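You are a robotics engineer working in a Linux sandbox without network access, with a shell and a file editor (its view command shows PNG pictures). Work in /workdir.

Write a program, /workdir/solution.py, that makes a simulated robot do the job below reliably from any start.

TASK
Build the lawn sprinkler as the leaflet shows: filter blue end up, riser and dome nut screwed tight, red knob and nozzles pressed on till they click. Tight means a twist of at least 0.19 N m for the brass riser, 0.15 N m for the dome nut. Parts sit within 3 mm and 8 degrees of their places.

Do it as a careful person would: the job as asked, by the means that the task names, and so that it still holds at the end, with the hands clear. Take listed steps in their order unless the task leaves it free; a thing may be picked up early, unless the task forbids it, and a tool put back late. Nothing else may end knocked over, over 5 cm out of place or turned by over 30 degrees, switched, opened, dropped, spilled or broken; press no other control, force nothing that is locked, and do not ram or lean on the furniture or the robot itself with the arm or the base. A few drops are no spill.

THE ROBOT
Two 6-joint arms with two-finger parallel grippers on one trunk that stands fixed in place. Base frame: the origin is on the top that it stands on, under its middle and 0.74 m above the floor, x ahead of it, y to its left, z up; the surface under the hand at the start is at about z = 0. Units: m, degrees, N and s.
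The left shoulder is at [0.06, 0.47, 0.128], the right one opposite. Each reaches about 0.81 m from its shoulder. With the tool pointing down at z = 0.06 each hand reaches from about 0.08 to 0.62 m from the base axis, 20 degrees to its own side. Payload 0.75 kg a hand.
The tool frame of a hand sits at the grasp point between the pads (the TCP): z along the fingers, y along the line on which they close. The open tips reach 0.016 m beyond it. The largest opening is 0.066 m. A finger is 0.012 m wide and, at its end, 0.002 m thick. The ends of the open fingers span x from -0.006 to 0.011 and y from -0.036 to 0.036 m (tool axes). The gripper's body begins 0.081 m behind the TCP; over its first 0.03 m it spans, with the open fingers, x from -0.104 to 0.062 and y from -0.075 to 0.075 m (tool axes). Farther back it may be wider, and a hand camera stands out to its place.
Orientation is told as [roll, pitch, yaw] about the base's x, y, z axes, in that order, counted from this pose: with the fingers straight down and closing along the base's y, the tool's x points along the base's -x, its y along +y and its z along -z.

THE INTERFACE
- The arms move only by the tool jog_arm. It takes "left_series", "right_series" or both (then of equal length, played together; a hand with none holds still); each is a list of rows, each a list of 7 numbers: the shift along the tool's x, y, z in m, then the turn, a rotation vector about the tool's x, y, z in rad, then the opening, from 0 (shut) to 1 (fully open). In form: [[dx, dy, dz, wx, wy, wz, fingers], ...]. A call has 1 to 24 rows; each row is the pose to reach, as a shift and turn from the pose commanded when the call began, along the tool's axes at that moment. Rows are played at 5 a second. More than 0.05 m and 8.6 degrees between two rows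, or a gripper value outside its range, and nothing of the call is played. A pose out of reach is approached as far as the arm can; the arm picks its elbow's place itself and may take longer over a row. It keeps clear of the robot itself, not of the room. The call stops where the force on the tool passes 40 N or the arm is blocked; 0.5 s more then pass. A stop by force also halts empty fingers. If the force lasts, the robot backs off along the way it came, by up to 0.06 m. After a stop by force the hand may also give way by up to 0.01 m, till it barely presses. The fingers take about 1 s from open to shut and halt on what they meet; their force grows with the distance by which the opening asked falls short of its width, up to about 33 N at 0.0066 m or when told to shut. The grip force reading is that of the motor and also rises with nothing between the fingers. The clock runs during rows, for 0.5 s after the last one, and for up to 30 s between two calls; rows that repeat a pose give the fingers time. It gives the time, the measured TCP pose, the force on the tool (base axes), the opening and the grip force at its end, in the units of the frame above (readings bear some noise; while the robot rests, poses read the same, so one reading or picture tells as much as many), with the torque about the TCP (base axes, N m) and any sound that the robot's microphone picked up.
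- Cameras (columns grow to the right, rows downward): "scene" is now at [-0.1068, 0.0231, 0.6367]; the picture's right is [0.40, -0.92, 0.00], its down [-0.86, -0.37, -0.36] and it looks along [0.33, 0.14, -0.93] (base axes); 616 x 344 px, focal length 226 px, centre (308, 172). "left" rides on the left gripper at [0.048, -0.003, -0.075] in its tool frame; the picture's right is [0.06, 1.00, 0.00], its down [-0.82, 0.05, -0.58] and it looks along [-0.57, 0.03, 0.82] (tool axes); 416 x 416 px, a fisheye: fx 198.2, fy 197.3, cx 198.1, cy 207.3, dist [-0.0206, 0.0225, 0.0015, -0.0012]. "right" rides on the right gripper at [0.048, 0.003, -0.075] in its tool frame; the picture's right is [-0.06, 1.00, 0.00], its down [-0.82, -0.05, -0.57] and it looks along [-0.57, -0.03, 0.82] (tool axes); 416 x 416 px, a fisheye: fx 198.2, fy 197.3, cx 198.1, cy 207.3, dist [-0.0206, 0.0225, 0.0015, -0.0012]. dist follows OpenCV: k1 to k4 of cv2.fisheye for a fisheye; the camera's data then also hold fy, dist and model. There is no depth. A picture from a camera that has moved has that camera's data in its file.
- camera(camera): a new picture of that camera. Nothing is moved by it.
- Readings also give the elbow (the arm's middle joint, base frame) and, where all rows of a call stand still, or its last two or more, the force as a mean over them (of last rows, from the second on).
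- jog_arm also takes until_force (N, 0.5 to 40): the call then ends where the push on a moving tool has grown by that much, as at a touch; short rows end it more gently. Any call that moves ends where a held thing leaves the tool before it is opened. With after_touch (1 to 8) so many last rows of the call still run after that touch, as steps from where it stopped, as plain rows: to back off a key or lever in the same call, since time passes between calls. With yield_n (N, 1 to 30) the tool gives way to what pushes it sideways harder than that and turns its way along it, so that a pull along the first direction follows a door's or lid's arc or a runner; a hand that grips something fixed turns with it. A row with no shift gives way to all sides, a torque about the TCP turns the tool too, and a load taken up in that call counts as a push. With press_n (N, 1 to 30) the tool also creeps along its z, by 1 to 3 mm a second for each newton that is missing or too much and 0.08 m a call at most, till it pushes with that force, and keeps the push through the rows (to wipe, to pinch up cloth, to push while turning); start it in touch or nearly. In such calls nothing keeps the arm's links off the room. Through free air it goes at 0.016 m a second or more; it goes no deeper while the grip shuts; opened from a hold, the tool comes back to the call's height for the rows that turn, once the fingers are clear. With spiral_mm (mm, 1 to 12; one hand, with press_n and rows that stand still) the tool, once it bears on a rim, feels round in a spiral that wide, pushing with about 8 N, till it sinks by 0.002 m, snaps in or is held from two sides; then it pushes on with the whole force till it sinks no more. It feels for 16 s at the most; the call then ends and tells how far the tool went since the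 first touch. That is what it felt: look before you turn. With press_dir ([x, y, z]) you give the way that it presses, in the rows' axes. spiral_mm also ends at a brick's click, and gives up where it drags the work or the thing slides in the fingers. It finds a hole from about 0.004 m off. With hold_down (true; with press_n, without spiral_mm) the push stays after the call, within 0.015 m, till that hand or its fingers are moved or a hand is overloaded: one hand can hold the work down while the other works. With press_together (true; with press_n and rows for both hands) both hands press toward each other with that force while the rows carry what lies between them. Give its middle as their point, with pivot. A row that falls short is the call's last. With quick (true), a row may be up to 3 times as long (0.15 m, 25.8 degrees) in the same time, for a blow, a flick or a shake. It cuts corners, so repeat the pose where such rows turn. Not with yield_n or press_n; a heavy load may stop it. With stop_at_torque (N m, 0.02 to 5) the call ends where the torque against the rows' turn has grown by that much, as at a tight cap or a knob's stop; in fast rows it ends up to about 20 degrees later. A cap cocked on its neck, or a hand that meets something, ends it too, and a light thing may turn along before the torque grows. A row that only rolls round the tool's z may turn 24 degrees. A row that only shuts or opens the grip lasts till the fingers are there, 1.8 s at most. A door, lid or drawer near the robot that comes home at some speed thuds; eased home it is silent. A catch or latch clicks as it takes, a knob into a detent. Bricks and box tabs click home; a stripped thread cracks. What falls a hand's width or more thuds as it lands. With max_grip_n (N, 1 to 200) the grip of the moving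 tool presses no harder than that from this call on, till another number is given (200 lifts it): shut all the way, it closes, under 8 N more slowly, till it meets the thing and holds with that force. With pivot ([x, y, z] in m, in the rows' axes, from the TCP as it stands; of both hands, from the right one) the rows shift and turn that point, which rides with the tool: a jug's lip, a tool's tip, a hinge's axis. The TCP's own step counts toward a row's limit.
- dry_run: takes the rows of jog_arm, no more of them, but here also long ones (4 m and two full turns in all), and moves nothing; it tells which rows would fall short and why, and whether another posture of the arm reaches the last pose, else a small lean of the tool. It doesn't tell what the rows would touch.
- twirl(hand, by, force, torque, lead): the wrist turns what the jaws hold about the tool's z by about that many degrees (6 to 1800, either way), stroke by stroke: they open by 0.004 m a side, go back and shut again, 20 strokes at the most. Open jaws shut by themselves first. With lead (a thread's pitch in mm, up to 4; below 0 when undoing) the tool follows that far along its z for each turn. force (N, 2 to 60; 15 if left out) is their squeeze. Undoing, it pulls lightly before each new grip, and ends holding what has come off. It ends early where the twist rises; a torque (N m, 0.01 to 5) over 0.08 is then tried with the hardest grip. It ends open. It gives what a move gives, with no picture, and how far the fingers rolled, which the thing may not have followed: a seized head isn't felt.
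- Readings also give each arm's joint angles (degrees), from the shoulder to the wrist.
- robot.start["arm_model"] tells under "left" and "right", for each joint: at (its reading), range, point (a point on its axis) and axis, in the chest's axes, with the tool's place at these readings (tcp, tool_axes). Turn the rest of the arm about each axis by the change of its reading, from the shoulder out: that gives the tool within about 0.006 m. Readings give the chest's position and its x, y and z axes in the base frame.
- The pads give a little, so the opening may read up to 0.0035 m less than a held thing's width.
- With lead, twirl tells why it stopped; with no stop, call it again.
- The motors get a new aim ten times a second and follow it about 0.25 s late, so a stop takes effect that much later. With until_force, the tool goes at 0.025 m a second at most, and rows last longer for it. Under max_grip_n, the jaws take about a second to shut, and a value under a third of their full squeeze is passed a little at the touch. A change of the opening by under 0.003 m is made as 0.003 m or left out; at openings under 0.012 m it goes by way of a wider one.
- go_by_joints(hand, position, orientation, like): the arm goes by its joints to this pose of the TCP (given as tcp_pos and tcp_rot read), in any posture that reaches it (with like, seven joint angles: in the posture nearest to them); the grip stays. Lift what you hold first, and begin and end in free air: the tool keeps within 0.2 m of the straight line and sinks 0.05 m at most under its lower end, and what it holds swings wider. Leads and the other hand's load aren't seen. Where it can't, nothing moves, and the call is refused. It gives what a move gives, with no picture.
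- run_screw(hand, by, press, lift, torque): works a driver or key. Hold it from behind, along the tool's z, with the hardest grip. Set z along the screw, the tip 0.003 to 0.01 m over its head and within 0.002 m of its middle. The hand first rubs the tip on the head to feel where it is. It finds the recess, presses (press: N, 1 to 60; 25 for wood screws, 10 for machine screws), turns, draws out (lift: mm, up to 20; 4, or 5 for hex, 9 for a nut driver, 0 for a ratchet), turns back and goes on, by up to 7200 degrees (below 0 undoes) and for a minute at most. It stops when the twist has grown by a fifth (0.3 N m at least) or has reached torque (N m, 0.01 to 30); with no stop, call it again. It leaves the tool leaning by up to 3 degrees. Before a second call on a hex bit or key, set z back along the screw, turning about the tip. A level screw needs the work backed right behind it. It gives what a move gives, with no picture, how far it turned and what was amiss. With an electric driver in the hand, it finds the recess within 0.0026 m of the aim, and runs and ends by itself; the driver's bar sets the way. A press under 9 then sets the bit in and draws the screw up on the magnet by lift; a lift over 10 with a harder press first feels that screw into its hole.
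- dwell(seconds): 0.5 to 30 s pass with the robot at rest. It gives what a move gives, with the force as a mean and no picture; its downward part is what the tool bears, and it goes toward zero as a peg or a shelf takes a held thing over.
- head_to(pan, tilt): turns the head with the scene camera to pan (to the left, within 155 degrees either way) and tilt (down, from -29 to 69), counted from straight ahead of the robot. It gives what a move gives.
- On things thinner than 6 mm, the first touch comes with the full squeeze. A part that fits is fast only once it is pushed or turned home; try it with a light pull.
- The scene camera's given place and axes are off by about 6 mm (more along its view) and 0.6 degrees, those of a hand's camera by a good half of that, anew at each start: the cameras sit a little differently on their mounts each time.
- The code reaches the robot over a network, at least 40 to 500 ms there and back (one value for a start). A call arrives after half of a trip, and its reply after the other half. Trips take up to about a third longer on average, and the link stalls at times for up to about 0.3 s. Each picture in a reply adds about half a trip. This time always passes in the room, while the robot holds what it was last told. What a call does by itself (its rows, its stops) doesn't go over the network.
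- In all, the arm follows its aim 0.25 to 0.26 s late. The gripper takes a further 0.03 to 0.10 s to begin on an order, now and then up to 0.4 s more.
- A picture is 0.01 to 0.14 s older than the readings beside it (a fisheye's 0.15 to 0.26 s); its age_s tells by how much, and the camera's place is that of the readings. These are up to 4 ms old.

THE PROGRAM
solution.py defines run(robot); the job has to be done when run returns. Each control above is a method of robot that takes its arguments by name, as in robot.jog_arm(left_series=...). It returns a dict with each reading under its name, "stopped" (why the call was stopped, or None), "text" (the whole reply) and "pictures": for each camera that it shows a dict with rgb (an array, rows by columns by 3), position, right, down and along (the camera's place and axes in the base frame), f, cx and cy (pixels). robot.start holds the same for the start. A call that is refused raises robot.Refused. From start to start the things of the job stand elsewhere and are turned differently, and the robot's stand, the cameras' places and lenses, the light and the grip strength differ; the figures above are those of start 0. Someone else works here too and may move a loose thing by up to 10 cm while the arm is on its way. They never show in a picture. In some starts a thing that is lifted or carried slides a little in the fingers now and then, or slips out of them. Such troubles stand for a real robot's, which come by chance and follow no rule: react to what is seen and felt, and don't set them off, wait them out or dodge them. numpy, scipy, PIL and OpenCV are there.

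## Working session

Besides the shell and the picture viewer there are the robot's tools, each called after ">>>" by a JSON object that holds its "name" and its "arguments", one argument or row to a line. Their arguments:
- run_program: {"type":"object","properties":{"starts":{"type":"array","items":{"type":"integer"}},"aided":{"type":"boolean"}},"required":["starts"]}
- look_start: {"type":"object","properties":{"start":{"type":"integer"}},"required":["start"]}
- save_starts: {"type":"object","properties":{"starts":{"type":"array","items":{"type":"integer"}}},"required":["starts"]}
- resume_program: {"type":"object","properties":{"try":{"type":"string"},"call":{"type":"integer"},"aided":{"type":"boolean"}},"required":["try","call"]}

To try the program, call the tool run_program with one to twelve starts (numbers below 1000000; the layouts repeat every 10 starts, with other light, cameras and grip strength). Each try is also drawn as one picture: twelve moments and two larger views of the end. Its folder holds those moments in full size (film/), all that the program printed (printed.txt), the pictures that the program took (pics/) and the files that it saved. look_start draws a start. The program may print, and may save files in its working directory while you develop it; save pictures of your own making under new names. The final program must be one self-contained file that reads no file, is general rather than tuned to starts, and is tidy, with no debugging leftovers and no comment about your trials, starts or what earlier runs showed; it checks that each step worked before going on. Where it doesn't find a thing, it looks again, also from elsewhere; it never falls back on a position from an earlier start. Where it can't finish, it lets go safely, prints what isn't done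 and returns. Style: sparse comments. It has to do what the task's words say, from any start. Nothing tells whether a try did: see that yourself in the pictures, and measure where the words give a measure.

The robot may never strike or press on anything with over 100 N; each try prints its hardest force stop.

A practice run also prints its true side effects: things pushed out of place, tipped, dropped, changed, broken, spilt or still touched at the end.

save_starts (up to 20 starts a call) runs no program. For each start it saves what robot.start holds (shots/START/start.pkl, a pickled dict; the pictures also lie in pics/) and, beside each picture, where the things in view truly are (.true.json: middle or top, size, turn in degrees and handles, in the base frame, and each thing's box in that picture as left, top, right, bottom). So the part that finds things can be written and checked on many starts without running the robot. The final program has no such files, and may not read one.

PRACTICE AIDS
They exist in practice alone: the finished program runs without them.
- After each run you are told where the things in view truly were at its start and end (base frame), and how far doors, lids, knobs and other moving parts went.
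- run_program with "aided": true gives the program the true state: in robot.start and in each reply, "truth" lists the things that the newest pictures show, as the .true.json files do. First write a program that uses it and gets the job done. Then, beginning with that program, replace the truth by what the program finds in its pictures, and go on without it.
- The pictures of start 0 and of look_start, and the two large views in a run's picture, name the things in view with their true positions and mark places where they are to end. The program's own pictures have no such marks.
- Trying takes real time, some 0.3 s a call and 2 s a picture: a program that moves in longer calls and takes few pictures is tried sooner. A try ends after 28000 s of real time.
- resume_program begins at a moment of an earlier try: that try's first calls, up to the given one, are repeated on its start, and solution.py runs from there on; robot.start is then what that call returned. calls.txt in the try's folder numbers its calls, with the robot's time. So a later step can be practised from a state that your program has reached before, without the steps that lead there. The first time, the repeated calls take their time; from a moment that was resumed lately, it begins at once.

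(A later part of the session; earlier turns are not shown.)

```bash
cd /workdir/dev; cat job.py; cat main.py
```

```text
# ---------------------------------------------------------------- the job

# Heights are in mm in the frame of a part's base: of its `seat`, of the `mouth` that it has to find and of where it has
# surely `entered`. What lies within `span` of the mouth shows where that is.
# A screwed part draws itself down by `travel`, and is turned till the twist reads `torque`.
Step = namedtuple('Step', 'kind base seat mouth entered span finish travel torque', defaults=(0, 0))
STEPS = [Step(KNOB, FOOT, STEM + 36 * Z, 44, 40, 12, 'press'),
         Step(FILTER, FOOT, 22 * Z, 45.5, 38, 14, 'lay'),
         Step(RISER, FOOT, 34 * Z, 45.5, 42.5, 18, 'screw', 5.3, 0.36),
         Step(BUSH, RISER, 60 * Z, 113, 98, 25, 'lay'),
         Step(ROTOR, RISER, 68 * Z, 113, 98, 25, 'lay'),
         Step(BUSH, ROTOR, 28 * Z, 45, 35, 30, 'lay'),
         Step(NUT, RISER, 105.5 * Z, 113, 117, 12, 'screw', 7, 0.29)] + [
    Step(NOZZLE, ROTOR, barb + 23.8 * Z, 31.6, None, 16, 'slip_on') for barb in BARBS]
FOOT_RIM = np.array([85 * heading(a) for a in range(0, 360, 15)] + box((100, 127), (-12, 12), (0,))) * MM
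LEAD = 1.35 * MM
TRIALS = np.array([(0, 0, 0), (0, 0, 0), (0, 1, 0), (0, -1, 0), (1.2, 0, 0), (-1.2, 0, 0)]) * MM


class Job:
    def __init__(self, link, room, scout):
        self.link, self.room, self.scout = link, room, scout
        self.hands, self.foot = Handler(link, room, scout), room.things[0]
        self.dragged = np.zeros(3)

    def base(self, step):
        return next(t for t in self.room.things if t.kind is step.base)

    def built(self):
        return [t for t in self.room.things if t is self.foot or t.fitted]

    def seat(self, step):
        return frame(apply(self.base(step).pose, step.seat * MM))

    def outward(self, step):
        return self.base(step).pose[:3, :3] @ turn(Z, bearing(step.seat))

    def approach(self, step, T):
        """Tool poses: at the seat, over it, and a little aside, where the camera sees past the held part."""
        over = shifted(T, (step.mouth - step.seat[2] + (20 if step.kind is RISER else 10)) * MM * Z)
        return T, over, shifted(over, 0.002 * Z - unit(T[..., :3, 0] * [1, 1, 0]) * (step.kind.final.width / 2 + 0.011))

    def better_place(self):
        """A place near its first one where the foot should stand for the screwed parts to be within reach."""
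        home = self.foot.pose[:3, 3] - self.dragged
        ways = np.array([self.dragged]
                        + [r * heading(a) for r in (0.015, 0.03, 0.04, 0.07, 0.1) for a in range(0, 360, 20)])
        places, far = home + ways, np.linalg.norm(ways, axis=1)
        rim = places[:, None] + apply(frame(R=self.foot.pose[:3, :3]), FOOT_RIM)
        cost = 10 * far + 10 * (far > 0.047)
        cost[1:] += np.where(self.room.distance(rim[1:], self.built()).min(1) > 0.008, 0.4, np.inf)
        near = places[:, None, None] + 0.005 * heading(np.arange(0, 360, 90)).T[:, None]
        for step, height in ((STEPS[2], 34), (STEPS[6], 138)):
            hold = step.kind.final
            poses = self.approach(step, frame(near + height * MM * Z) @ hold.tool(0.0, HEADINGS))
            prices = np.min([self.hands.price(arm, self.foot, hold, poses).min(2) for arm in self.room.arms], 0)
            cost += np.minimum(prices, 6).mean(1) + 20 * (np.isinf(prices).sum(1) > 2)
        return places[cost.argmin()] if cost.argmin() else None

    def assembly(self, view):
        """The picture, and the solids of the foot and of what it carries, in the foot's frame."""
        things, solids = self.built(), []
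        for thing in things:
            for solid in map(copy, thing.kind.solids):
                solid.T = inv(self.foot.pose) @ thing.pose @ solid.T
                solids.append(solid)
        return self.scout.singling_out(things, view), solids

    def sight_rotor(self, view):
        """Notes how far the rotor has spun."""
        rotor = self.base(STEPS[-1])
        things = [rotor] + [t for t in self.room.things if t.base is rotor and t.kind is NOZZLE and t.fitted]
        view = self.scout.singling_out(things, view)

        def merit(T):
            return sum(showing(view, t.kind.solids[t is rotor:], T @ t.pose, t.kind.colours[0]) for t in things)

        spins = [rotor.pose @ frame(R=turn(Z, a)) @ inv(rotor.pose) for a in sorted(range(-180, 180, 4), key=abs)]
        merits = np.array([merit(T) for T in spins])
        pose = spins[np.argmax(merits > merits.max() - 0.1)] @ rotor.pose
        found = fit([view], ROTOR.solids, pose, (1, 1, 0.7, 0.3, 0.3, 5))
        self.link.robot.note(tag='foot', kind='rotor', quality=found.quality, count=found.count, pose=found.pose, was=rotor.pose)
        self.room.move(rotor, frame(rotor.pose[:3, 3], turn(Z, bearing(found.pose[:3, 0]))))

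    def sight_seat(self, step, view):
        """Brings the sprinkler's pose up to date, and returns that of a seat as a close picture shows it."""
        found = fit([self.scout.singling_out([self.foot], view)], FOOT.solids, self.foot.pose,
                    (6, 6, 0.7, 0.3, 0.3, 10), reaches=(12, 8, 5, 3, 2))
        self.link.robot.note(tag='foot', quality=found.quality, count=found.count, pose=found.pose, was=self.foot.pose)
        if found.quality < 0.5:
            raise Trouble('the foot is not where it was')
        self.room.move(self.foot, place_of([*found.pose[:2, 3], bearing(found.pose[:3, 0])]))
        if self.base(STEPS[-1]).fitted:
            self.sight_rotor(view)
        view, solids = self.assembly(view)
        mouth = apply(inv(self.foot.pose) @ self.base(step).pose, np.r_[step.seat[:2], step.mouth] * MM)
        pose = fit([view], solids, self.foot.pose, (2, 2, 0.7, 0.5, 0.5, 2), reaches=(3, 2, 2)).pose
        found = fit([view], solids, pose, (1.5, 1.5, 0.5, 0.1, 0.1, 0.1), pivot=mouth, reaches=(4, 3, 2, 2),
                    span=step.span * MM)
        self.link.robot.note(tag='mark', quality=found.quality, count=found.count, pose=found.pose @ frame(mouth), was=self.foot.pose @ frame(mouth), kind=step.kind.name, whole=pose @ frame(mouth))
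        pose = found.pose if found.quality > 0.5 and found.count > 12 else pose
        return frame(apply(pose, mouth) - (step.mouth - step.seat[2]) * MM * Z)

    def fittings(self, step, thing):
        """The grips that can fit a part. Jaws that close along the spoke keep a barb from swivelling its nozzle."""
        hold = step.kind.final
        across = (step.kind is NOZZLE) * (self.outward(step)[:, 0] @ heading(hold.azimuths)) ** 2
        return self.hands.grips(thing, self.seat(step), hold, partial(self.approach, step), 4, 0.6 * across)

    def present(self, step, thing):
        """Holds a part beside its seat. Returns the arm and the tool's axes for fitting it."""
        fittings = self.fittings(step, thing)
        if not fittings:
            raise Trouble(f'no hand can fit the {step.kind.name}')
        grip = self.hands.fetch(thing, fittings)
        arm, axes = grip.arm, grip_axes(grip.azimuth, grip.pitch)
        self.room.go(arm, arm.chain.ik(self.approach(step, carrying(arm, self.seat(step), axes))[2]), 0.015)
        return arm, axes

    def lower(self, step, arm, axes, trial):
        """Sights the seat, brings the part down on it, off by `trial` outward and sideways, and returns that place."""
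        view = arm.look()
        self.hands.measure_load(arm, view)
        if angle(axes @ arm.grasp[:3, 2], Z) > ASKEW:
            raise Trouble(f'the {step.kind.name} sits askew in the fingers')
        seat, tip = self.sight_seat(step, view), arm.grasp[:3, 3]
        seat = shifted(seat, self.outward(step) @ (trial - 2.6 * MM * X * (step.kind is NOZZLE)))
        T = frame(seat[:3, 3] - axes @ tip, axes) if step.finish == 'screw' else carrying(arm, seat, axes)
        gate = shifted(self.approach(step, T)[1], -0.007 * Z)
        for _ in range(3):
            arm.glide(shifted(gate, 0.013 * Z), 0.008)
            arm.close_in(gate, tip, patience=0.008)
            if np.linalg.norm((arm.end - seat[:3, 3])[:2]) < 0.7 * MM:
                break
        debug('gate', ((arm.end - seat[:3, 3]) / MM).round(1)[:2])
        self.hands.check_grip(arm)
        left = arm.close_in(T, tip)
        debug('left', ((arm.end - seat[:3, 3]) / MM).round(1))
        if step.finish == 'screw' and left < 1.5 * MM:
            raise Trouble(f'the {step.kind.name} met no thread')
        return seat[:3, 3]

    def lay(self, step, arm, seat):
        """Feels for the hole if the part is caught on the rim. Like each step's `finish`, tells whether it went on."""
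        def height():
            return (arm.end - seat)[2] / MM + step.seat[2]

        if height() > min(step.entered, step.mouth - 3):
            arm.feel(8)
            debug('felt', ((arm.end - seat) / MM).round(1))
        arm.push(0)
        self.hands.check_grip(arm)
        return height() < step.entered

    def drive_home(self, arm, going):
        """Pushes harder and harder till the part clicks, as long as `going` holds for the force."""
        for force in (9, 13, 17, 21, 25, 30):
            if not self.link.clicks:
                arm.push(force)
                debug(force, round(arm.end[2] / MM, 1), self.link.clicks)
                if not going(force):
                    break
        arm.push(0)
        return self.link.clicks > 0

    def press(self, step, arm, seat):
        return self.lay(step, arm, seat) and self.drive_home(arm, lambda force: True)

    def slip_on(self, step, arm, seat):
        """Slides a nozzle outward over its barb till it catches, and presses it on.

        The rotor rocks and spins freely, so a barb that is met squarely is knocked aside."""
        def outward():
            return (arm.end - self.foot.pose[:3, 3]) * [1, 1, 0]

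        def gone():
            return np.array([np.linalg.norm(outward()), -arm.end[2]]) / MM - start

        def going(force):
            out, down = gone()
            return abs(out - trail[-1]) < 2.5 and (force - 7) / 5 < down < 12

        start = 0
        arm.push(5)
        start, trail = gone(), [0, 0]
        for _ in range(22):
            arm.nudge((unit(outward()) - np.clip(-0.6 * gone()[1], 0.1, 0.6) * Z) * MM)
            trail.append(gone()[0])
            debug(f'{gone()[0]:.1f},{gone()[1]:.1f}')
            if trail[-1] > 7.5:
                break
            if trail[-1] > 1.8 and trail[-1] - trail[-3] < 0.35:
                if self.drive_home(arm, going) or gone()[1] > 3:
                    break
                arm.push(5)
                trail += [0, 0]
        return self.link.clicks > 0

    def sweep(self, arm, spare=SPARE):
        """How far the hand is free to roll back and on."""
        rolls = np.arange(-330, 331, 5.0)
        Q = arm.q + rolls[:, None] * arm.chain.sense * np.eye(6)[5]
        barred = rolls[(np.abs(Q[:, 5]) > 158) | (self.room.clearance(arm, Q, arm.gap + spare, arm.load) < 0.002)]
        return min(0, barred[barred < 0].max(initial=-330) + 5), max(0, barred[barred > 0].min(initial=330) - 5)

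    def screw(self, step, arm, seat):
        """Turning off the axis also raises the twist, so a part counts as tight only when a second grip finds it so."""
        if not self.lay(step, arm, seat):
            return False
        hold, arm.load.base = step.kind.final, self.base(step)
        end, tight = np.r_[arm.end[:2], seat[2] + step.travel * MM], 0
        for stroke in range(24):
            force, start = 4 if stroke % 8 > 1 else 8, arm.read[5]
            arm.push(force)
            try:
                arm.roll(self.sweep(arm)[1], 8, stop_at_torque=0.12)
                tight = 0
            except Halt:
                tight += self.tighten(step, arm)
            if tight == 2:
                return True
            self.hands.check_grip(arm, 3 * MM)
            end[:2] = (end[:2] + arm.end[:2]) / 2
            end[2] = max(seat[2], end[2] - LEAD * abs(arm.read[5] - start) / 360)
            debug('r', int(abs(arm.read[5] - start)), round((arm.end - seat)[2] / MM, 1))
            self.regrip(arm, hold, end + hold.height * Z)
        raise Trouble(f'the {step.kind.name} does not get tight')

    def regrip(self, arm, hold, point):
        """Lets go of a screwed part, rolls back and pinches it again at a point of its axis."""
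        wide = hold.width + 2 * SPARE - 0.004
        arm.push(0)
        arm.grip(wide)
        arm.roll(-60 * (-self.sweep(arm, 0.003)[0] // 60), 16, 2)
        for attempt in range(3):
            if attempt:
                arm.grip(wide)
            arm.centre(point, hold.pinch, (1, 1, 1))
            arm.grip(0)
            if abs(apply(arm.pose, hold.pinch) - point)[2] < 3 * MM:
                break
        arm.grasp = inv(hold.tool(0.0, hold.azimuths[0]))
        self.hands.check_grip(arm, 3 * MM)

    def tighten(self, step, arm):
        """Turns on by a few degrees at a time, holding the foot down. Tells whether the part is tight.

        It is also once the fingers keep slipping at a twist well over the one asked for."""
        arm.push(15)
        twists = [0.0] * 8
        while len(twists) < 33 and self.sweep(arm)[1] >= 5:
            arm.roll(np.clip(12 * (step.torque - arm.torque), 1, 4), 4, 3)
            debug(f'{arm.read[5]:.0f}:{arm.torque:.2f}')
            twists.append(arm.torque)
            if arm.torque > step.torque or min(twists[-8:]) > 0.75 * step.torque:
                arm.push(0)
                return True
        return False

    def inspect(self, step, thing):
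        """Looks from the side how far over its seat a part sits; infinite if it is not there."""
        view = self.scout.peer(apply(self.seat(step), step.kind.middle), steepness=0.6)
        seat = frame(self.sight_seat(step, view)[:3, 3], turn(Z, bearing(thing.pose[:3, 0])))
        view, best, rise = self.scout.singling_out([thing], view), 0.25, np.inf
        for height in np.arange(0, step.mouth - step.seat[2] + 4, 4) * MM:
            guess = shifted(seat, height * Z)
            pose, quality = fit([view], step.kind.solids, guess, (0.7, 0.7, 3, 1, 1, 10), reaches=(4, 3, 2, 2))[:2]
            merit = quality * showing(view, step.kind.solids, pose, step.kind.colours[0])
            if step.kind is BUSH and merit < 0.3:  # in the shade, white may be darker than the table
                pose, merit = guess, 0.65 * hiding(view, BUSH.solids, guess, BRASS)
            self.link.robot.note(tag='mark', quality=quality, count=0, pose=pose, was=seat, kind='confirm ' + step.kind.name, shown=merit)
            if merit > best:
                best, rise = merit + 0.1, (pose - seat)[2, 3]
                thing.pose = frame(self.seat(step)[:3, 3] + rise * Z, turn(Z, bearing(pose[:3, 0])))
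        thing.base = self.base(step) if rise < np.inf else None
        debug('rise', round(rise / MM, 1), round(best - 0.1, 2))
        return rise

    def put_on(self, step, thing):
        """Works a part home, and returns the arm that still holds it."""
        finish = getattr(self, step.finish)
        if thing.part_of(self.foot):
            grip = self.hands.easiest(thing, step.kind.final, route=partial(self.approach, step))
            self.hands.take(thing, grip)
            self.link.clicks = 0
            if finish(step, grip.arm, np.r_[thing.pose[:2, 3], self.seat(step)[2, 3]]):
                return grip.arm
            thing.base = None
        else:
            arm, axes = self.present(step, thing)
            for trial in TRIALS:
                self.link.clicks = 0
                if finish(step, arm, self.lower(step, arm, axes, trial)):
                    thing.base = self.base(step)
                    return arm
                for T in self.approach(step, carrying(arm, self.seat(step), axes))[1:]:
                    arm.glide(T, 0.008)
        raise Trouble(f'the {step.kind.name} does not go on')

    def fit_part(self, step, thing):
        if step.kind is NOZZLE and not thing.base:
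            self.spin_rotor(step, thing)
        arm = self.put_on(step, thing)
        self.hands.withdraw(arm)
        show(arm, step.kind.name.split()[-1], 'foot')
        if step.finish in ('lay', 'screw') and self.inspect(step, thing) > 3.5 * MM:
            raise Trouble(f'the {step.kind.name} is not home')
        thing.pose, thing.fitted = frame(self.seat(step)[:3, 3], turn(Z, bearing(thing.pose[:3, 0]))), True

    def recover(self, thing, step):
        """Frees the hands and finds out afresh where the sprinkler and a part are."""
        for arm in self.room.arms:
            self.hands.withdraw(arm)
        self.scout.locate(self.foot)
        for arm in self.room.arms:
            if arm.load:
                self.hands.put_away(arm)
        for other in self.room.things[1:]:
            if other in self.hands.tried and other is not thing and not other.fitted:
                self.scout.locate(other)
        near = step and np.linalg.norm(thing.middle[:2] - self.seat(step)[:2, 3]) < 0.025
        if thing is not self.foot and not (near and self.inspect(step, thing) < np.inf):
            self.scout.locate(thing)

    def persist(self, action, thing, step=None, attempts=4):
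        """Tries an action till it works, and tells whether it did."""
        for attempt in range(attempts):
            self.hands.doubt = 0.4 * np.clip(attempt - 1, 0, 5)
            try:
                if attempt:
                    self.recover(thing, step)
                self.hands.tried.clear()
                action()
                return True
            except (Trouble, ValueError) as trouble:
                print(trouble)
        return False

    def place_foot(self):
        for _ in range(3):
            place = self.better_place()
            if place is None:
                return
            debug('drag', (place - self.foot.pose[:3, 3])[:2] / MM, self.dragged[:2] / MM)
            grip = self.hands.easiest(self.foot, FOOT.final)
            self.hands.take(self.foot, grip)
            start = self.foot.pose[:3, 3]
            try:
                grip.arm.glide(shifted(grip.arm.pose, place - start), 0.005)
                grip.arm.centre(place, grip.arm.grasp[:3, 3])
                grip.arm.push(0)
            finally:
                self.hands.withdraw(grip.arm)
                self.scout.locate(self.foot)
                self.dragged = self.dragged + self.foot.pose[:3, 3] - start

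    def bring_out(self, thing):
        """Moves a part that would be hemmed in or out of reach by the time that its turn comes."""
        self.hands.draw_near(thing)
        with self.room.as_if_built():
            hemmed = self.hands.effort(thing)
        if hemmed < self.hands.effort(thing) + 1.5:
            return
        grip = self.hands.easiest(thing)
        self.hands.pick(thing, grip)
        with self.room.as_if_built():
            self.hands.put_away(grip.arm)

    def spin_rotor(self, step, nozzle):
        """Turns the rotor by its hub as long as a barb is hard to get at."""
        rotor, spins = self.base(step), np.arange(-180, 180, 30)
        for _ in range(4):
            pose, costs = rotor.pose, 4.0 * (spins != 0) + np.abs(spins) / 90
            for k, spin in enumerate(spins):
                self.room.move(rotor, pose @ frame(R=turn(Z, -spin)))
                costs[k] += min([grip.cost for grip in self.fittings(step, nozzle).values()] + [99])
            self.room.move(rotor, pose)
            debug('spin', np.round(costs).astype(int))
            if not spins[costs.argmin()]:
                return
            grip = self.hands.easiest(rotor, HUB)
            self.hands.take(rotor, grip)
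            spin = np.clip(spins[costs.argmin()], *self.sweep(grip.arm))
            grip.arm.roll(spin, 5, 3)
            self.room.move(rotor, rotor.pose @ frame(R=turn(Z, -spin)))
            self.hands.withdraw(grip.arm)
            self.sight_seat(step, grip.arm.look())

    def prepare(self):
        self.persist(self.place_foot, self.foot)
        for thing in self.room.things:
            if thing.kind in (NUT, NOZZLE):
                self.persist(partial(self.bring_out, thing), thing)

    def do(self, step):
        if step.base is FOOT:
            self.persist(self.place_foot, self.foot)
        loose = [t for t in self.room.things if t.kind.proper is step.kind and not t.fitted]
        thing = min(loose, key=self.hands.effort)
        self.persist(partial(self.fit_part, step, thing), thing, step, 12)
        print(f'the {step.kind.name} is in place' if thing.fitted else f'the {step.kind.name} could not be fitted')
        return thing.fitted

    def leave(self):
        """Sets down what is still held and takes the hands away."""
        for arm in self.room.arms:
            with suppress(Trouble):
                self.hands.withdraw(arm)
                if arm.load:
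                    self.hands.put_away(arm)
            with suppress(Trouble):
                self.room.park(arm)


def surveyed(scout):
    for _ in range(3):
        try:
            scout.survey()
            return True
        except (Trouble, ValueError) as trouble:
            print(trouble)
    return False


def main(robot):
    link = Link(robot)
    room = Room([Arm(link, hand) for hand in ('left', 'right')])
    scout, left = Scout(link, room), list(STEPS)
    if surveyed(scout):
        snapshot(robot, room, 'surveyed')
        job = Job(link, room, scout)
        try:
            job.prepare()
            while left and job.do(left[0]):
                snapshot(robot, room, f'step{len(STEPS) - len(left)}')
                left.pop(0)
        finally:
            job.leave()
    print('not fitted: ' + ', '.join(step.kind.name for step in left) if left else 'the sprinkler is built')
```

View /workdir/runs/061_start175/film.png

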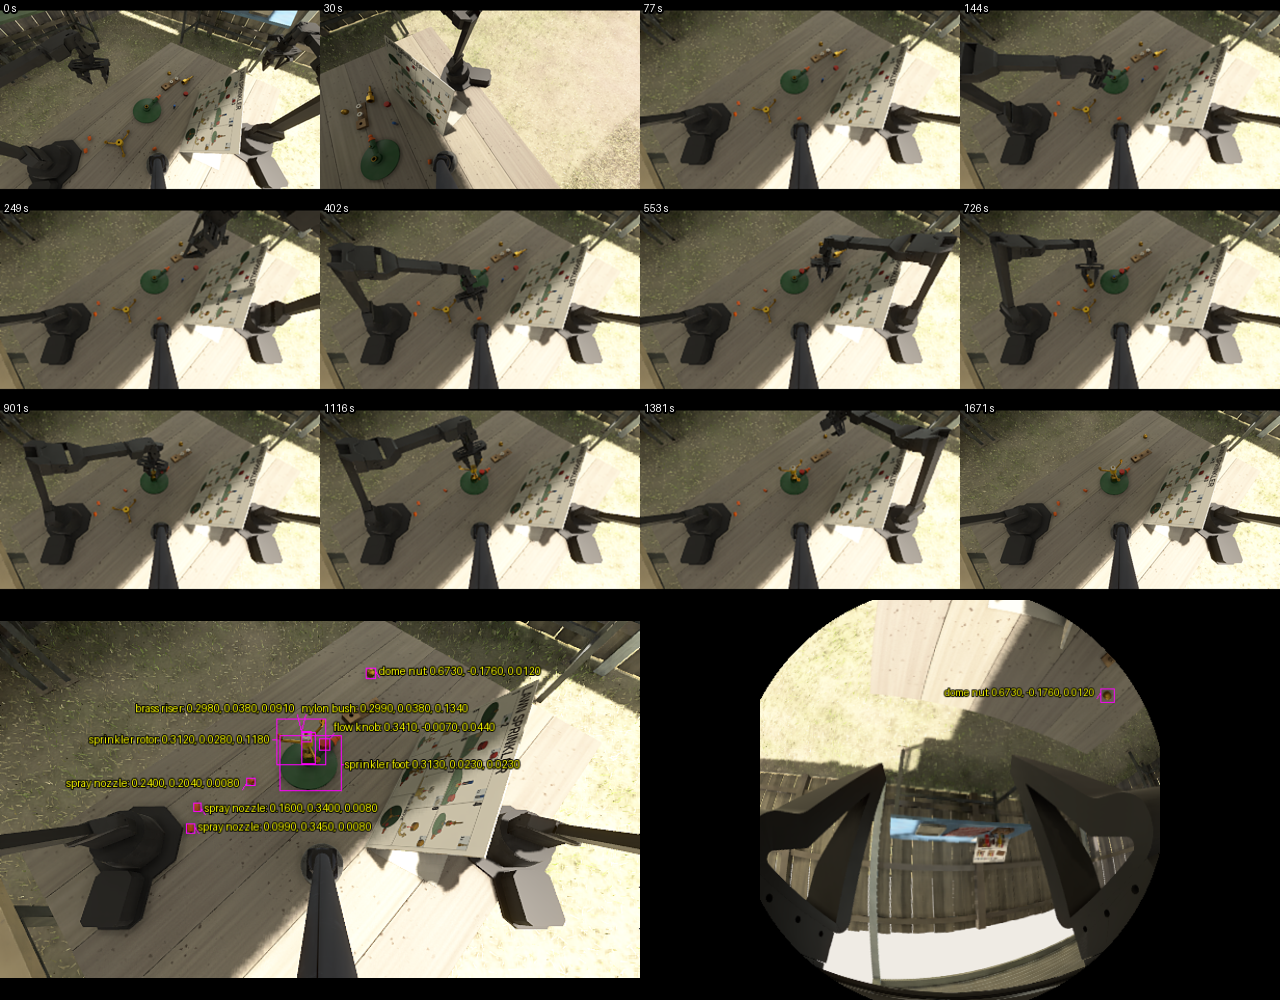

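```bash
cd /workdir/dev; cat moved2.py; cat kin.py | head -120; sed -n 1,175p room.py
```

```text
from tools import *
import sys
NAMES = {'foot': 'foot', 'filter': 'filter', 'rotor': 'rotor', 'riser': 'riser', 'nozzle': 'nozzle', 'nut': 'nut', 'knob': 'knob', 'board': 'board'}
for d in sorted(glob.glob('/workdir/runs/04[2-6]_start*')):
    try: L = pickle.load(open(d + '/log.pkl', 'rb'))
    except Exception: continue
    known = {}; out = []; t = 0; grasps = []; marks = {}; trouble = []
    for j, (n, kw, r) in enumerate(L):
        if n == 'note':
            if kw.get('tag') == 'pregrasp': grasps.append((t, kw['kind'].split()[-1]))
            if kw.get('tag') == 'state': marks[kw['name']] = int(t)
            continue
        t = r.get('time_s', t) if isinstance(r, dict) else t
        T = r.get('truth') if n in ('camera', 'start') else None
        for th in [] if not T else T if isinstance(T, list) else T['things']:
            c, name = np.array(th['centre']), th['name'].split()[-1]
            if name not in NAMES or c[2] > 0.026: continue
            K = known.setdefault(name, [])
            near = [k for k in K if np.linalg.norm(k[0][:2] - c[:2]) < 0.012]
            if near: near[0][1] = t; continue
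            if len(K) >= (3 if name == 'nozzle' else 1) and not any(g[1] == name and g[0] > t - 130 for g in grasps):
                old = min(K, key=lambda k: np.linalg.norm(k[0] - c))
                out.append(f"{name} {int(old[1])}..{int(t)} {np.linalg.norm(old[0] - c) * 100:.0f}cm")
            K.append([c, t])
    print(d[-11:], marks.get('surveyed'), marks.get('step4'), out)


# ---------------------------------------------------------------- the arm's kinematics

LIMITS = np.array([[-62, 74], [-98, 66], [24, 168], [-124, 124], [16, 119], [-166, 166]], float)
LINKS = np.array([[0, 0, 0], [0, 0, 0], [0.05955, 0, 0.3], [0, 0, 0.2], [0, 0, 0.1], [0, 0, 0.105]])
TOOL = 0.0948


def about(axis, degrees):
    a = np.radians(degrees)
    i, j, k = {'x': (1, 2, 0), 'y': (2, 0, 1), 'z': (0, 1, 2)}[axis]
    R = np.zeros(np.shape(a) + (3, 3))
    R[..., i, i] = R[..., j, j] = np.cos(a)
    R[..., j, i], R[..., i, j], R[..., k, k] = np.sin(a), -np.sin(a), 1
    return R


class Chain:
    def __init__(self, shoulder, sense):
        self.shoulder, self.sense = np.array(shoulder, float), sense

    def links(self, q):
        """Origins and axes of the six links, for one posture or for many."""
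        q = np.asarray(q, float)
        p, R, points, axes = self.shoulder + np.zeros(q.shape[:-1] + (3,)), np.eye(3), [], []
        for j, kind in enumerate('zyyzyz'):
            p = p + R @ LINKS[j]
            R = R @ about(kind, q[..., j] * (1 if kind == 'y' else self.sense))
            points.append(p)
            axes.append(R)
        return points, axes

    def joints(self, q):
        """Points and axes of the six joints, and the tool's pose."""
        points, R = self.links(q)
        axes = [r[:, 1] if kind == 'y' else r[:, 2] * self.sense for r, kind in zip(R, 'zyyzyz')]
        return np.array(points), np.array(axes), frame(points[5] + R[5][:, 2] * TOOL, R[5])

    def fk(self, q):
        points, R = self.links(q)
        return frame(points[5] + R[5][..., 2] * TOOL, R[5])

    def jacobian(self, q, point=None):
        points, axes, T = self.joints(q)
        return np.vstack([np.cross(axes, (T[:3, 3] if point is None else point) - points).T, axes.T])

    def ik(self, T):
        """Joint angles for one pose or for many; not a number where it is out of reach."""
        w = T[..., :3, 3] - T[..., :3, 2] * (TOOL + LINKS[5, 2]) - self.shoulder
        upper, fore = np.linalg.norm(LINKS[2]), LINKS[3, 2] + LINKS[4, 2]
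        kink = np.arctan2(LINKS[2, 0], LINKS[2, 2])
        c = ((w * w).sum(-1) - upper ** 2 - fore ** 2) / (2 * upper * fore)
        bend, swing = np.arccos(np.clip(c, -1, 1)), np.arctan2(w[..., 1], w[..., 0])
        lift = (np.arctan2(np.hypot(w[..., 0], w[..., 1]), w[..., 2])
                - np.arctan2(fore * np.sin(bend), upper + fore * c) - kink)
        forearm = about('z', np.degrees(swing)) @ about('y', np.degrees(lift + bend + kink))
        W = np.swapaxes(forearm, -1, -2) @ T[..., :3, :3]
        q = np.stack([swing * self.sense, lift, bend + kink, np.arctan2(W[..., 1, 2], W[..., 0, 2]) * self.sense,
                      np.arccos(np.clip(W[..., 2, 2], -1, 1)),
                      np.arctan2(W[..., 2, 1], -W[..., 2, 0]) * self.sense], -1)
        return np.where(np.abs(c)[..., None] < 1, np.degrees(q), np.nan)

    def steer(self, q, point):
        """The posture with the wrist angles of `q` that brings the tool nearest to a point."""
        for _ in range(6):
            step = np.linalg.lstsq(self.jacobian(q)[:3, :3], point - self.fk(q)[:3, 3], rcond=0.05)[0]
            q = np.clip(q + np.r_[np.clip(np.degrees(step), -15, 15), 0, 0, 0], *(LIMITS + [3, -3]).T)
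        return q


def leeway(q):
    """Degrees left to the nearest joint limit."""
    return np.nan_to_num(np.minimum(q - LIMITS[:, 0], LIMITS[:, 1] - q).min(-1), nan=-99)


def read_pose(reading, hand):
    return frame(reading[hand + '_tcp_pos'],
                 Rot.from_euler('xyz', reading[hand + '_tcp_rot'], degrees=True).as_matrix() @ DOWN)


def read_joints(reading, hand):
    return np.delete(np.array(reading[hand + '_joint angles'], float), 2)


def grip_axes(azimuth, pitch=0.0):
    """Tool axes: the camera looks toward `azimuth`, and `pitch` swings the fingers that way."""
    return about('z', azimuth) @ about('y', -pitch) @ DOWN


# ---------------------------------------------------------------- keeping clear

# Balls (x, y, z, radius) that fill a finger, the hand, the upper arm and the forearm.
FINGER = np.array([(-0.5, 1.5, 12.5, 3), (5.5, 1.5, 12.5, 3), (-2.5, 4, 4, 4), (7, 4, 4, 4), (-6, 8, -8, 6),
                   (8, 8, -8, 6), (-10, 13, -25, 11), (11, 13, -25, 11), (-15, 17, -48, 17), (15, 17, -48, 17),
                   (-12, 14, -70, 16), (12, 14, -70, 16)]) * MM
HAND = np.array([(x, y, -95, 20) for x in (-14, 14) for y in (-58, -29, 0, 29, 58)]
                + [(48, 0, -81, 18), (-50, 0, -112, 25), (-82, 0, -108, 30), (0, 0, -128, 39), (0, 0, -165, 36),
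                   (0, 0, -200, 39)]) * MM
UPPER = np.array([(0, 0, 80, 30), (0, 0, 130, 24), (0, 0, 170, 24), (0, 0, 210, 24), (5, 0, 250, 28),
                  (20, 0, 295, 38), (60, 0, 300, 38)]) * MM
FORE = np.array([(0, 0, z, r + 3) for z, r in ((45, 32), (90, 22), (130, 22), (170, 26), (210, 30), (255, 32))]) * MM
# Upright cylinders (x, y, radius, top): the mast's foot and the arms' bases.
BASES = np.array([(0, 0, 0.055, 0.05)] + [(x, y, r, top) for y in (-0.47, 0.47) for x, r, top in (
    (0.06, 0.113, 0.085), (0.06, 0.06, 0.17), (-0.06, 0.09, 0.055))])


class Thing:
    def __init__(self, kind, pose, base=None):
        self.kind, self.pose, self.base = kind, pose, base
        self.handled = self.fitted = False

    @property
    def middle(self):
        return apply(self.pose, self.kind.middle)

    @property
    def upright(self):
        return bool(self.pose[2, 2] > 0.9)

    def part_of(self, other):
        return self is other or (self.base is not None and self.base.part_of(other))

    def posts(self):
        """Upright cylinders that cover it."""
        bulk, c = self.kind.bulk, abs(self.pose[2, 2])
        p, s = apply(self.pose, bulk[:, :3]), np.sqrt(max(0.0, 1 - c * c))
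        radius, half = bulk[:, 3], bulk[:, 4]
        return np.column_stack([p[:, :2], np.hypot(radius, half * s), p[:, 2] + half * c + radius * s])


def body(arm, Q, gap, loaded=True):
    """Centres of the arm's balls for each posture, and their radii; the upper arm's come last."""
    jaw = FINGER + [0, gap / 2, 0, 0]
    hand = [jaw, jaw * [1, -1, 1, 1], HAND]
    if loaded and arm.load:
        bulk = arm.load.kind.bulk
        hand.append(np.column_stack([apply(arm.grasp, bulk[:, :3]), np.hypot(bulk[:, 3], bulk[:, 4])]))
    points, R = arm.chain.links(np.atleast_2d(Q))
    groups = [(np.vstack(hand) + [0, 0, TOOL, 0], 5), (FORE, 2), (UPPER, 1)]
    return (np.concatenate([points[j][:, None] + b[:, :3] @ np.swapaxes(R[j], 1, 2) for b, j in groups], 1),
            np.concatenate([b[:, 3] for b, _ in groups]))


def corner(a, b):
    return np.hypot(np.maximum(a, 0), np.maximum(b, 0)) + np.minimum(np.maximum(a, b), 0)


def from_posts(P, posts):
    across = np.hypot(P[..., :1] - posts[:, 0], P[..., 1:2] - posts[:, 1]) - posts[:, 2]
    return corner(across, P[..., 2:] - posts[:, 3]).min(-1)


def from_balls(P, centres, radii):
    return (np.linalg.norm(P[..., None, :] - centres, axis=-1) - radii).min(-1)


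class Room:
    def __init__(self, arms):
        self.arms, self.things, self.leaflet, self.posts = arms, [], None, BASES
        self.random = np.random.default_rng(0)

    def move(self, thing, pose):
        """Notes a new pose of a thing and of all that it carries."""
        for other in self.things:
            if other.base is thing:
                self.move(other, pose @ inv(thing.pose) @ other.pose)
        thing.pose = pose

    @contextmanager
    def as_if_built(self):
        """Counts the space that the finished sprinkler will fill as taken."""
        x, y = self.things[0].pose[:2, 3]
        self.posts = np.vstack([BASES, (x, y, 0.076, 0.155), (x, y, 0.016, 0.165)])
        try:
            yield
        finally:
            self.posts = BASES

    def ground(self, P):
        """Height of the table, or of the foot's cone, under points."""
        r = np.linalg.norm(P[..., :2] - self.things[0].pose[:2, 3], axis=-1)
        return np.interp(r, [0.021, 0.085, 0.0851], [0.024, 0.0062, 0])

    def slope(self, thing, pose):
        """The turn of the ground under a loose thing."""
        out = (apply(pose, thing.kind.middle) - self.things[0].pose[:3, 3]) * [1, 1, 0]
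        on_cone = thing.handled and not thing.base and np.linalg.norm(out) < 0.085
        return turn(np.cross(Z, out), 15.5 * on_cone)

    def distance(self, P, without=()):
        """From points to the nearest thing on the table, the leaflet or the robot's stand."""
        d = np.minimum.reduce([from_posts(P, self.posts), np.hypot(P[..., 0] + 0.28 * P[..., 2], P[..., 1]) - 0.03,
                               self.from_leaflet(P), np.maximum(0.76 - np.abs(P[..., 1]), P[..., 2] - 0.25)])
        for thing in self.things:
            if thing not in without and all(thing is not arm.load for arm in self.arms):
                posts = thing.posts()
                low, high = (posts[:, :2] - posts[:, 2:3]).min(0), (posts[:, :2] + posts[:, 2:3]).max(0)
                near = np.all((P > np.r_[low - 0.09, -1]) & (P < np.r_[high, posts[:, 3].max()] + 0.09), -1)
                d[near] = np.minimum(d[near], from_posts(P[near], posts))
        return d

    def from_leaflet(self, P):
        if self.leaflet is None:
            return np.ones(P.shape[:-1])
        p = apply(inv(self.leaflet), P)
        faces = [(p[..., ::2] - a) @ unit([b[1] - a[1], a[0] - b[0]]) for a, b in zip(EASEL, EASEL[1:])]
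        return corner(np.maximum.reduce(faces + [p[..., 2] - EASEL[1, 1]]), np.abs(p[..., 1]) - EASEL_HALF) - 0.0025

    def clearance(self, arm, Q, gap=None, handling=None):
        """The least room that is left around the arm in each posture.

        With `handling`, that thing is no obstacle, nor is the other arm, which will make way."""
        P, r = body(arm, Q, max(arm.opening * JAW, arm.gap) if gap is None else gap, not handling)
        n = len(UPPER)
        above = P[..., 2] - self.ground(P)
        d = np.minimum(self.distance(P, [handling]), above + 0.003 + 5 * np.minimum(above - r, 0))
        d[:, -n:] = self.from_leaflet(P[:, -n:])
        if not handling:
            other = self.arms[arm is self.arms[0]]
            centres, radii = body(other, other.q, JAW)
            d = np.minimum(d, from_balls(P, centres[0], radii + 0.02))
        hand = slice(0, -n - len(FORE))
        d[:, hand] = np.minimum(d[:, hand], from_balls(P[:, hand], P[:, None, -n:], r[-n:] + 0.005))
        return (d - r).min(1)

    def route(self, arm, goal, margin=0.025):
        """A clear path to a posture, as low and as short as may be."""
        if leeway(goal) < -2.5:
            raise Trouble(f'the {arm.hand} arm cannot reach')
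        start = arm.q
        ends = self.clearance(arm, [start, goal])

        def raised(q, t):
            return q + t * np.r_[0, min(q[1], -15) - q[1], 65 - q[2], 0, 0, 0]

        def straight(rise):
            """Keeps a load near the line from start to goal, whatever the wrist has to do."""
            tips = np.linspace(*arm.chain.fk([start, goal])[:, :3, 3], 12) + rise * Z
            return [start, *map(arm.chain.steer, np.linspace(start, goal, 12), tips), goal]

        def tried(corners, margin):
            path = np.vstack([np.linspace(a, b, int(np.abs(b - a).max() / 2.5) + 2)
                              for a, b in zip(corners, corners[1:])])
            poses, needed = arm.chain.fk(path), margin
            for room, end in zip(ends, poses[[0, -1]]):
                away = np.linalg.norm(difference(poses, end) * np.repeat([1, 0.05], 3), axis=1)
                needed = np.minimum(needed, room - 0.003 + 0.15 * away)
            for part in (slice(2, None, 5), slice(None)):
                if len(path[part]) and (self.clearance(arm, path[part]) < needed[part]).any():
                    return None
            return path

        plans = [straight(rise) for rise in (0, 0.02, 0.04, 0.07, 0.1, 0.14, 0.2) if arm.load] + [[start, goal]]
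        plans += [[start, raised(start, t), raised(goal, t), goal] for t in (0.08, 0.16, 0.3, 0.5, 0.75, 1)]
        for k in range(400):
            noise = self.random.normal(size=(2, 6)) * [1, 1, 1, 2, 2, 3] * (2 + k / 15)
            plans.append([start] + [np.clip(raised(q, self.random.uniform()) + e, *LIMITS.T)
                                    for q, e in zip((start, goal), noise)] + [goal])
        for corners in plans:
            path = tried(corners, margin)
            if path is not None:
                return path
```

```bash
cd /workdir/dev; cat tools.py | head -60; cat mc5.py | head -60; cat state.py | head -30; cat log0.py | head -70
```

```text
import numpy as np, cv2, pickle, glob, json
from scipy.spatial.transform import Rotation as Rot
from scipy.optimize import least_squares
def load(run, s='*'):
    return pickle.load(open(glob.glob(f'/workdir/runs/{run:03d}_start{s}/log.pkl')[0], 'rb'))
def grid(ims, n, path='/tmp/a.png'):
    ims = list(ims)
    h = max(i.shape[0] for i in ims); w = max(i.shape[1] for i in ims)
    ims = [cv2.copyMakeBorder(i, 0, h - i.shape[0], 0, w - i.shape[1], cv2.BORDER_CONSTANT) for i in ims]
    while len(ims) % n: ims.append(ims[0] * 0)
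    g = np.vstack([np.hstack(ims[i:i + n]) for i in range(0, len(ims), n)])
    cv2.imwrite(path, g[:, :, ::-1])
def up(im, k): return cv2.resize(np.ascontiguousarray(im), None, fx=k, fy=k, interpolation=cv2.INTER_CUBIC)
from core import *
def draw(view, items, k=4, box=None, idx=None, reach=None, flip=True, all_edges=False):
    im = up(view.rgb.astype(np.uint8), k)
    for i in (range(len(items)) if idx is None else idx):
        if not any(s.traced for s in items[i][0]): continue
        P, px, nrm, col = outline(view, items, i)
        for q in px: cv2.circle(im, tuple(np.round(((q + 0.5) * k - 0.5) * 16).astype(int)), 14, (255, 0, 255), -1, cv2.LINE_AA, 4)
        if reach and len(px):
            off, w = find_edges(view, px, nrm, col, reach)
            for q, ww in zip(px + off[:, None] * nrm, w):
                if ww > 0.15: cv2.circle(im, tuple(np.round(((q + 0.5) * k - 0.5) * 16).astype(int)), 10, (0, 255, 255), -1, cv2.LINE_AA, 4)
    if box: im = im[box[1] * k:box[3] * k, box[0] * k:box[2] * k]
    return im[::-1, ::-1] if flip else im
def devfit(views, make, x0, reaches=(12, 8, 5, 3, 2, 2), prior=None, scale=None, verbose=False):
    """make(x) -> for each view a list of items. Geometry may depend on x: residual = distance of edge points to new outline."""
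    from scipy.spatial import cKDTree
    x = np.array(x0, float)
    for reach in reaches:
        obs = []
        for v, items in zip(views, make(x)):
            for i in range(len(items)):
                if not any(s.traced for s in items[i][0]): continue
                P, px, nrm, col = outline(v, items, i)
                if len(px) == 0: continue
                off, w = find_edges(v, px, nrm, col, reach)
                ok = w > 0.15
                obs.append((views.index(v), i, px[ok], nrm[ok], off[ok], w[ok], P[ok], items[i]))
        def raw(v, item):
            solids, T = item; P = []; D = []
            for s in solids:
                if s.traced:
                    A = T @ s.T; p, d = s.contour(inv(A)[:3, 3], 2.0 * np.linalg.norm(apply(A, s.centre)) / v.f[0]); P.append(apply(A, p)); D.append(d @ A[:3, :3].T)
            return np.vstack(P), np.vstack(D)
        def res(y):
            M = make(y); out = []
            for vi, i, px, nrm, off, w, P0, _ in obs:
                P, D = raw(views[vi], M[vi][i])
                j = cKDTree(P).query(P0)[1]
                Q = P[j] + D[j] * ((P0 - P[j]) * D[j]).sum(1, keepdims=True)
                out.append(((views[vi].project(Q) - px) * nrm).sum(1) - off)
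            return np.concatenate(out)
        r0 = res(x); W = np.concatenate([o[5] for o in obs])
        J = np.column_stack([np.clip((res(x + np.eye(len(x))[k] * 0.02) - r0) / 0.02, -8, 8) for k in range(len(x))])
        dx = np.zeros(len(x)); pw = np.full(len(x), 1e-3) if prior is None else 1 / np.array(prior, float) ** 2
        for it in range(8):
            r = r0 + J @ dx; c = max(0.35, reach / (2 + 2 * it))
            w = W / (1 + (r / c) ** 2)
from plan import *
import sys, tools
bad = pickle.load(open('/tmp/bad.pkl', 'rb'))
done = [l for l in open('/tmp/mc4.txt')]
n = -1
for k, i, pose, tag in bad:
    link, room = world(k); H = Job(link, room, None).hands
    rotor = next(t for t in room.things if t.kind is ROTOR); thing = room.things[i]
    if tag != 'none' or thing is rotor: continue
    n += 1
    if 'NONE' not in done[n] and 'None' not in done[n] or n % 2 != int(sys.argv[1]): continue
    thing.pose = pose
    arm = min(room.arms, key=lambda a: np.linalg.norm(a.chain.shoulder - thing.middle))
    res = []
    if arm not in {g.arm for g in H.grips(rotor, rotor.pose, ROTOR.final).values()}:
        grip, p, axes = H.choose(rotor, {(arm, 0.0): Grip(0, arm, ROTOR.final, 0.0, 0.0)})
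        rotor.pose = p
        res += [p[:2, 3].round(2), bool(next(H.rakings(thing, rotor), None))]
    if True not in res[1:]:
        price = H.price; cnt = [0]
        def free(a, t, hold, poses):
            cnt[0] += 1
            return np.zeros(poses[0].shape[:2]) if cnt[0] <= 2 else price(a, t, hold, poses)
        H.price = free; rotor.pose = frame([0.3, 0.7, 0])
        w = next(H.rakings(thing, rotor), None)
        res += ['free:', w and (w[0].arm.hand, w[0].pitch)]
    print(k, thing.kind.name, thing.middle[:2].round(3), *res, flush=True)
STATE = {'tag': 'state', 'name': 'step3', 'call': 546, 'leaflet': ('np', [[-0.491225002540329, -0.8710327186043323, 0.0, 0.5286863190298225], [0.8710327186043323, -0.491225002540329, 0.0, 0.07087756797973532], [0.0, 0.0, 1.0, 0.0], [0.0, 0.0, 0.0, 1.0]]), 'more': {}, 'arms': [{'shoulder': ('np', [0.05981664936961231, 0.46972624327256274, 0.12696781381131653]), 'offset': ('np', [1.1595370715476925, 0.48089966078820323, 4.2808434304424896e-05, -3.036511995063549, -1.7127196380814549, 1.45094699340991]), 'mount': ('np', [[0.0655467890281506, -0.8108571246077093, -0.5815619845906511, 0.046365672606574815], [0.9978351348217817, 0.05013591165576807, 0.04256094545051713, -0.003371705548491336], [-0.005353705566801737, -0.5830927146135187, 0.8123879762781704, -0.07780358321232193], [0.0, 0.0, 0.0, 1.0]]), 'aim': ('np', [36.6453100153537, -25.60937498633885, 133.0409900350524, 43.85968026346716, 55.432008031186925, -33.25536503840452]), 'slack': ('np', [0.22, -0.3947350384344068, 0.4362227706675565, 0.15, -0.12837940125463185, -0.3]), 'opening': 1.0}, {'shoulder': ('np', [0.060152430376678945, -0.46973458365472154, 0.12720306075107213]), 'offset': ('np', [-0.07324521021473251, -0.09036200727440113, -0.3434177850620431, 0.8212836139316827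, -0.5547510338765654, 5.146701501431315]), 'mount': ('np', [[-0.06064269192338671, -0.8111805272621078, -0.5816430315125022, 0.047779571028074695], [0.9981477461706093, -0.04644981361864249, -0.039287296029710685, 0.003477252493915735], [0.004851879101745293, -0.5829481683696773, 0.8124948567613335, -0.08131514338869134], [0.0, 0.0, 0.0, 1.0]]), 'aim': ('np', [-25.146754789785266, -25.537726098808964, 75.24370498235628, -0.9771435881110268, 100.1737328009677, -5.446701501431315]), 'slack': ('np', [-0.22, -0.3220072116619182, 0.388140006782568, -0.15, -0.20659312282750303, -0.3]), 'opening': 1.0}], 'things': [{'kind': 'foot', 'pose': ('np', [[-0.7259068020471332, 0.6877930755261383, 0.0, 0.21029199088959338], [-0.6877930755261383, -0.7259068020471332, 0.0, 0.15856136690512296], [0.0, 0.0, 1.0, 0.0], [0.0, 0.0, 0.0, 1.0]]), 'base': None, 'handled': False, 'fitted': False}, {'kind': 'rotor', 'pose': ('np', [[0.9975638982911146, 0.06975864686902421, 3.6383001888646498e-06, -0.04181061756155415], [-0.06975864688947851, 0.9975638982792495, 5.835739937487072e-06, -0.16572860218234345], [-3.222343597995328e-06, -6.075326379605683e-06, 0.9999999999763532, -0.001020199733345481], [0.0, 0.0, 0.0, 1.0]]), 'base': None, 'handled': False, 'fitted': False}, {'kind': 'riser', 'pose': ('np', [[0.5510776980896398, -0.8344539356179121, 0.0, 0.21029199088959336], [0.8344539356179121, 0.5510776980896398, 0.0, 0.15856136690512299], [0.0, 0.0, 0.9999999999999993, 0.033999999999999975], [0.0, 0.0, 0.0, 1.0]]), 'base': 0, 'handled': True, 'fitted': True}, {'kind': 'red knob', 'pose': ('np', [[0.9994934215913855, -0.03182609299839867, -5.550749627174511e-21, 0.165067997122057], [0.03182609299839858, 0.9994934215913858, -2.862175625775963e-21, 0.11571185829984461], [-7.572575380424292e-21, -1.791365685128204e-21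, 0.999999999999999, 0.03599999999999996], [0.0, 0.0, 0.0, 1.0]]), 'base': 0, 'handled': True, 'fitted': True}, {'kind': 'dome nut', 'pose': ('np', [[0.9999997834264804, 0.00065813870064723, 6.654054986897452e-07, 0.1962318361317509], [-0.0006581387007214659, 0.9999997834266956, 1.1135229127566432e-07, 0.42178764296468274], [-6.653320693283833e-07, -1.1179019627006728e-07, 0.9999999999997724, -0.0012424676807302366], [0.0, 0.0, 0.0, 1.0]]), 'base': None, 'handled': False, 'fitted': False}, {'kind': 'nozzle', 'pose': ('np', [[2.220446049250313e-16, 0.0, 1.0, 0.29839256421109356], [0.0, 1.0, 0.0, 0.31067068487728106], [-1.0, 0.0, 2.220446049250313e-16, 0.007999999999999998], [0.0, 0.0, 0.0, 1.0]]), 'base': None, 'handled': True, 'fitted': False}, {'kind': 'nozzle', 'pose': ('np', [[1.359631073446891e-32, -1.0, 6.123233995736766e-17, 0.3464588283080618], [2.220446049250313e-16, 6.123233995736766e-17, 1.0, 0.22891667909679395], [-1.0, 0.0, 2.220446049250313e-16, 0.007999999999999998], [0.0, 0.0, 0.0, 1.0]]), 'base': None, 'handled': True, 'fitted': False}, {'kind': 'nozzle', 'pose': ('np', [[9.237050219164394e-07, -0.6533269498662327, 0.7570758856136096, 0.08848805886828134], [8.199047463429382e-07, 0.757075885614173, 0.6533269498657186, -0.027542058569581886], [-0.9999999999992372, 1.7248727412067808e-08, 1.2349806646227265e-06, 0.00704340334343697], [0.0, 0.0, 0.0, 1.0]]), 'base': None, 'handled': False, 'fitted': False}, {'kind': 'filter', 'pose': ('np', [[0.9871852101626386, 0.15957869793975055, -5.594904994375962e-21, 0.2102919908895933], [-0.15957869793975066, 0.9871852101626386, -2.1073697336801483e-21, 0.15856136690512299], [1.751809304246786e-21, -4.889048086311482e-21, 0.9999999999999993, 0.021999999999999985], [0.0, 0.0, 0.0, 1.0]]), 'base': 0, 'handled': True, 'fitted':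 True}, {'kind': 'board', 'pose': ('np', [[0.37866000252238474, -0.9255358461091499, 7.534441988688718e-06, 0.38344541928362613], [0.9255358460130182, 0.3786600025927129, 1.3470464715615414e-05, 0.4222429268000271], [-1.5320389781022077e-05, 1.8726699370443926e-06, 0.9999999998808893, -0.0036975527050391727], [0.0, 0.0, 0.0, 1.0]]), 'base': None, 'handled': False, 'fitted': False}, {'kind': 'bush', 'pose': ('np', [[0.37866000252238474, -0.9255358461091499, 7.534441988688718e-06, 0.38420284477085875], [0.9255358460130182, 0.3786600025927129, 1.3470464715615414e-05, 0.42409418707855917], [-1.5320389781022077e-05, 1.8726699370443926e-06, 0.9999999998808893, 0.010302416652513715], [0.0, 0.0, 0.0, 1.0]]), 'base': 9, 'handled': False, 'fitted': False}, {'kind': 'bush', 'pose': ('np', [[-0.48192596073466665, -0.8762119426086182, 0.0, 0.21029199088959336], [0.8762119426086182, -0.48192596073466665, 0.0, 0.15856136690512299], [0.0, 0.0, 1.0, 0.09399999999999993], [0.0, 0.0, 0.0, 1.0]]), 'base': 2, 'handled': True, 'fitted': True}]}
import pickle, time
class Log:
    def __init__(s, robot):
        s._r = robot; s.start = robot.start; s.Refused = robot.Refused; s.log = [('start', {}, robot.start)]; s.calls = 0
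    def __getattr__(s, n):
        f = getattr(s._r, n)
        def g(**kw):
            s.calls += 1
            r = f(**kw); s.log.append((n, kw, r)); return r
        return g
    def note(s, **kw): s.log.append(('note', kw, {}))
    def save(s): pickle.dump(s.log, open('log.pkl', 'wb'))
def snapshot(robot, room, name, **more):
    robot.note(tag='state', name=name, call=robot.calls, leaflet=room.leaflet, more=more,
               arms=[dict(shoulder=a.chain.shoulder, offset=a.offset, mount=a.mount, aim=a.aim, slack=a.slack, opening=a.opening) for a in room.arms],
               things=[dict(vars(t), kind=t.kind.name, base=None if t.base is None else room.things.index(t.base)) for t in room.things])
def run(robot):
    np.set_printoptions(precision=2, suppress=True, linewidth=180)
    robot = Log(robot); LOG.append(robot)
    try: main(robot)
    finally: robot.save()
def unplain(v):
    if isinstance(v, tuple): return np.array(v[1])
    if isinstance(v, dict): return {k: unplain(x) for k, x in v.items()}
    if isinstance(v, list): return [unplain(x) for x in v]
    return v
def restore(robot):
    st = unplain(STATE); link = Link(robot); arms = []
    robot.calls = st['call']
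    kinds = {k.name: k for k in (FOOT, KNOB, FILTER, RISER, BUSH, ROTOR, NUT, NOZZLE, BOARD)}
    for hand, d in zip(('left', 'right'), st['arms']):
        link.reading = dict(robot.start, pictures={hand: dict(rgb=np.full((8, 8, 3), 99), position=[0, 0, 0], right=X, down=Y, along=Z, f=1, cx=1, cy=1)})
        a = Arm(link, hand); a.chain = Chain(d['shoulder'], a.stated.sense)
        for k in ('offset', 'mount', 'aim', 'slack', 'opening'): setattr(a, k, d[k])
        arms.append(a)
    room = Room(arms); room.leaflet = st['leaflet']
    for d in st['things']:
        t = Thing(kinds[d['kind']], d['pose']); vars(t).update({k: v for k, v in d.items() if k != 'kind'}); room.things.append(t)
    for t in room.things: t.base = None if t.base is None else room.things[t.base]
    return link, room, Scout(link, room), st['more']
def truth(robot, name):
    T = next(r['truth'] for n, kw, r in robot.log[::-1] if r.get('truth'))
    return [(t['centre'], t['yaw'], t['tilt']) for t in (T if isinstance(T, list) else T['things']) if name in t['name']]
def show(arm, *names):
    r = arm.link.reading
    if not r.get('truth'): return
    T = r['truth'] if isinstance(r['truth'], list) else r['truth']['things']
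    debug(*[(*(np.array(t['centre']) * 1000).round().astype(int).tolist(), int(t['yaw']), t['tilt']) for n in names for t in T if n in t['name'] and (t['centre'][2] > 0.02)])
import builtins
OUT = open('debug.txt', 'w') if __name__ != 'solution' else None
LOG = []
def debug(*a): builtins.print(*a, end='; ', file=OUT, flush=True)
def print(*a, **k):
    builtins.print(*a, f'[{len(LOG[0].log)}]', file=OUT, flush=True)
    if 'not fitted' in str(a[0]): builtins.print(*a)
```

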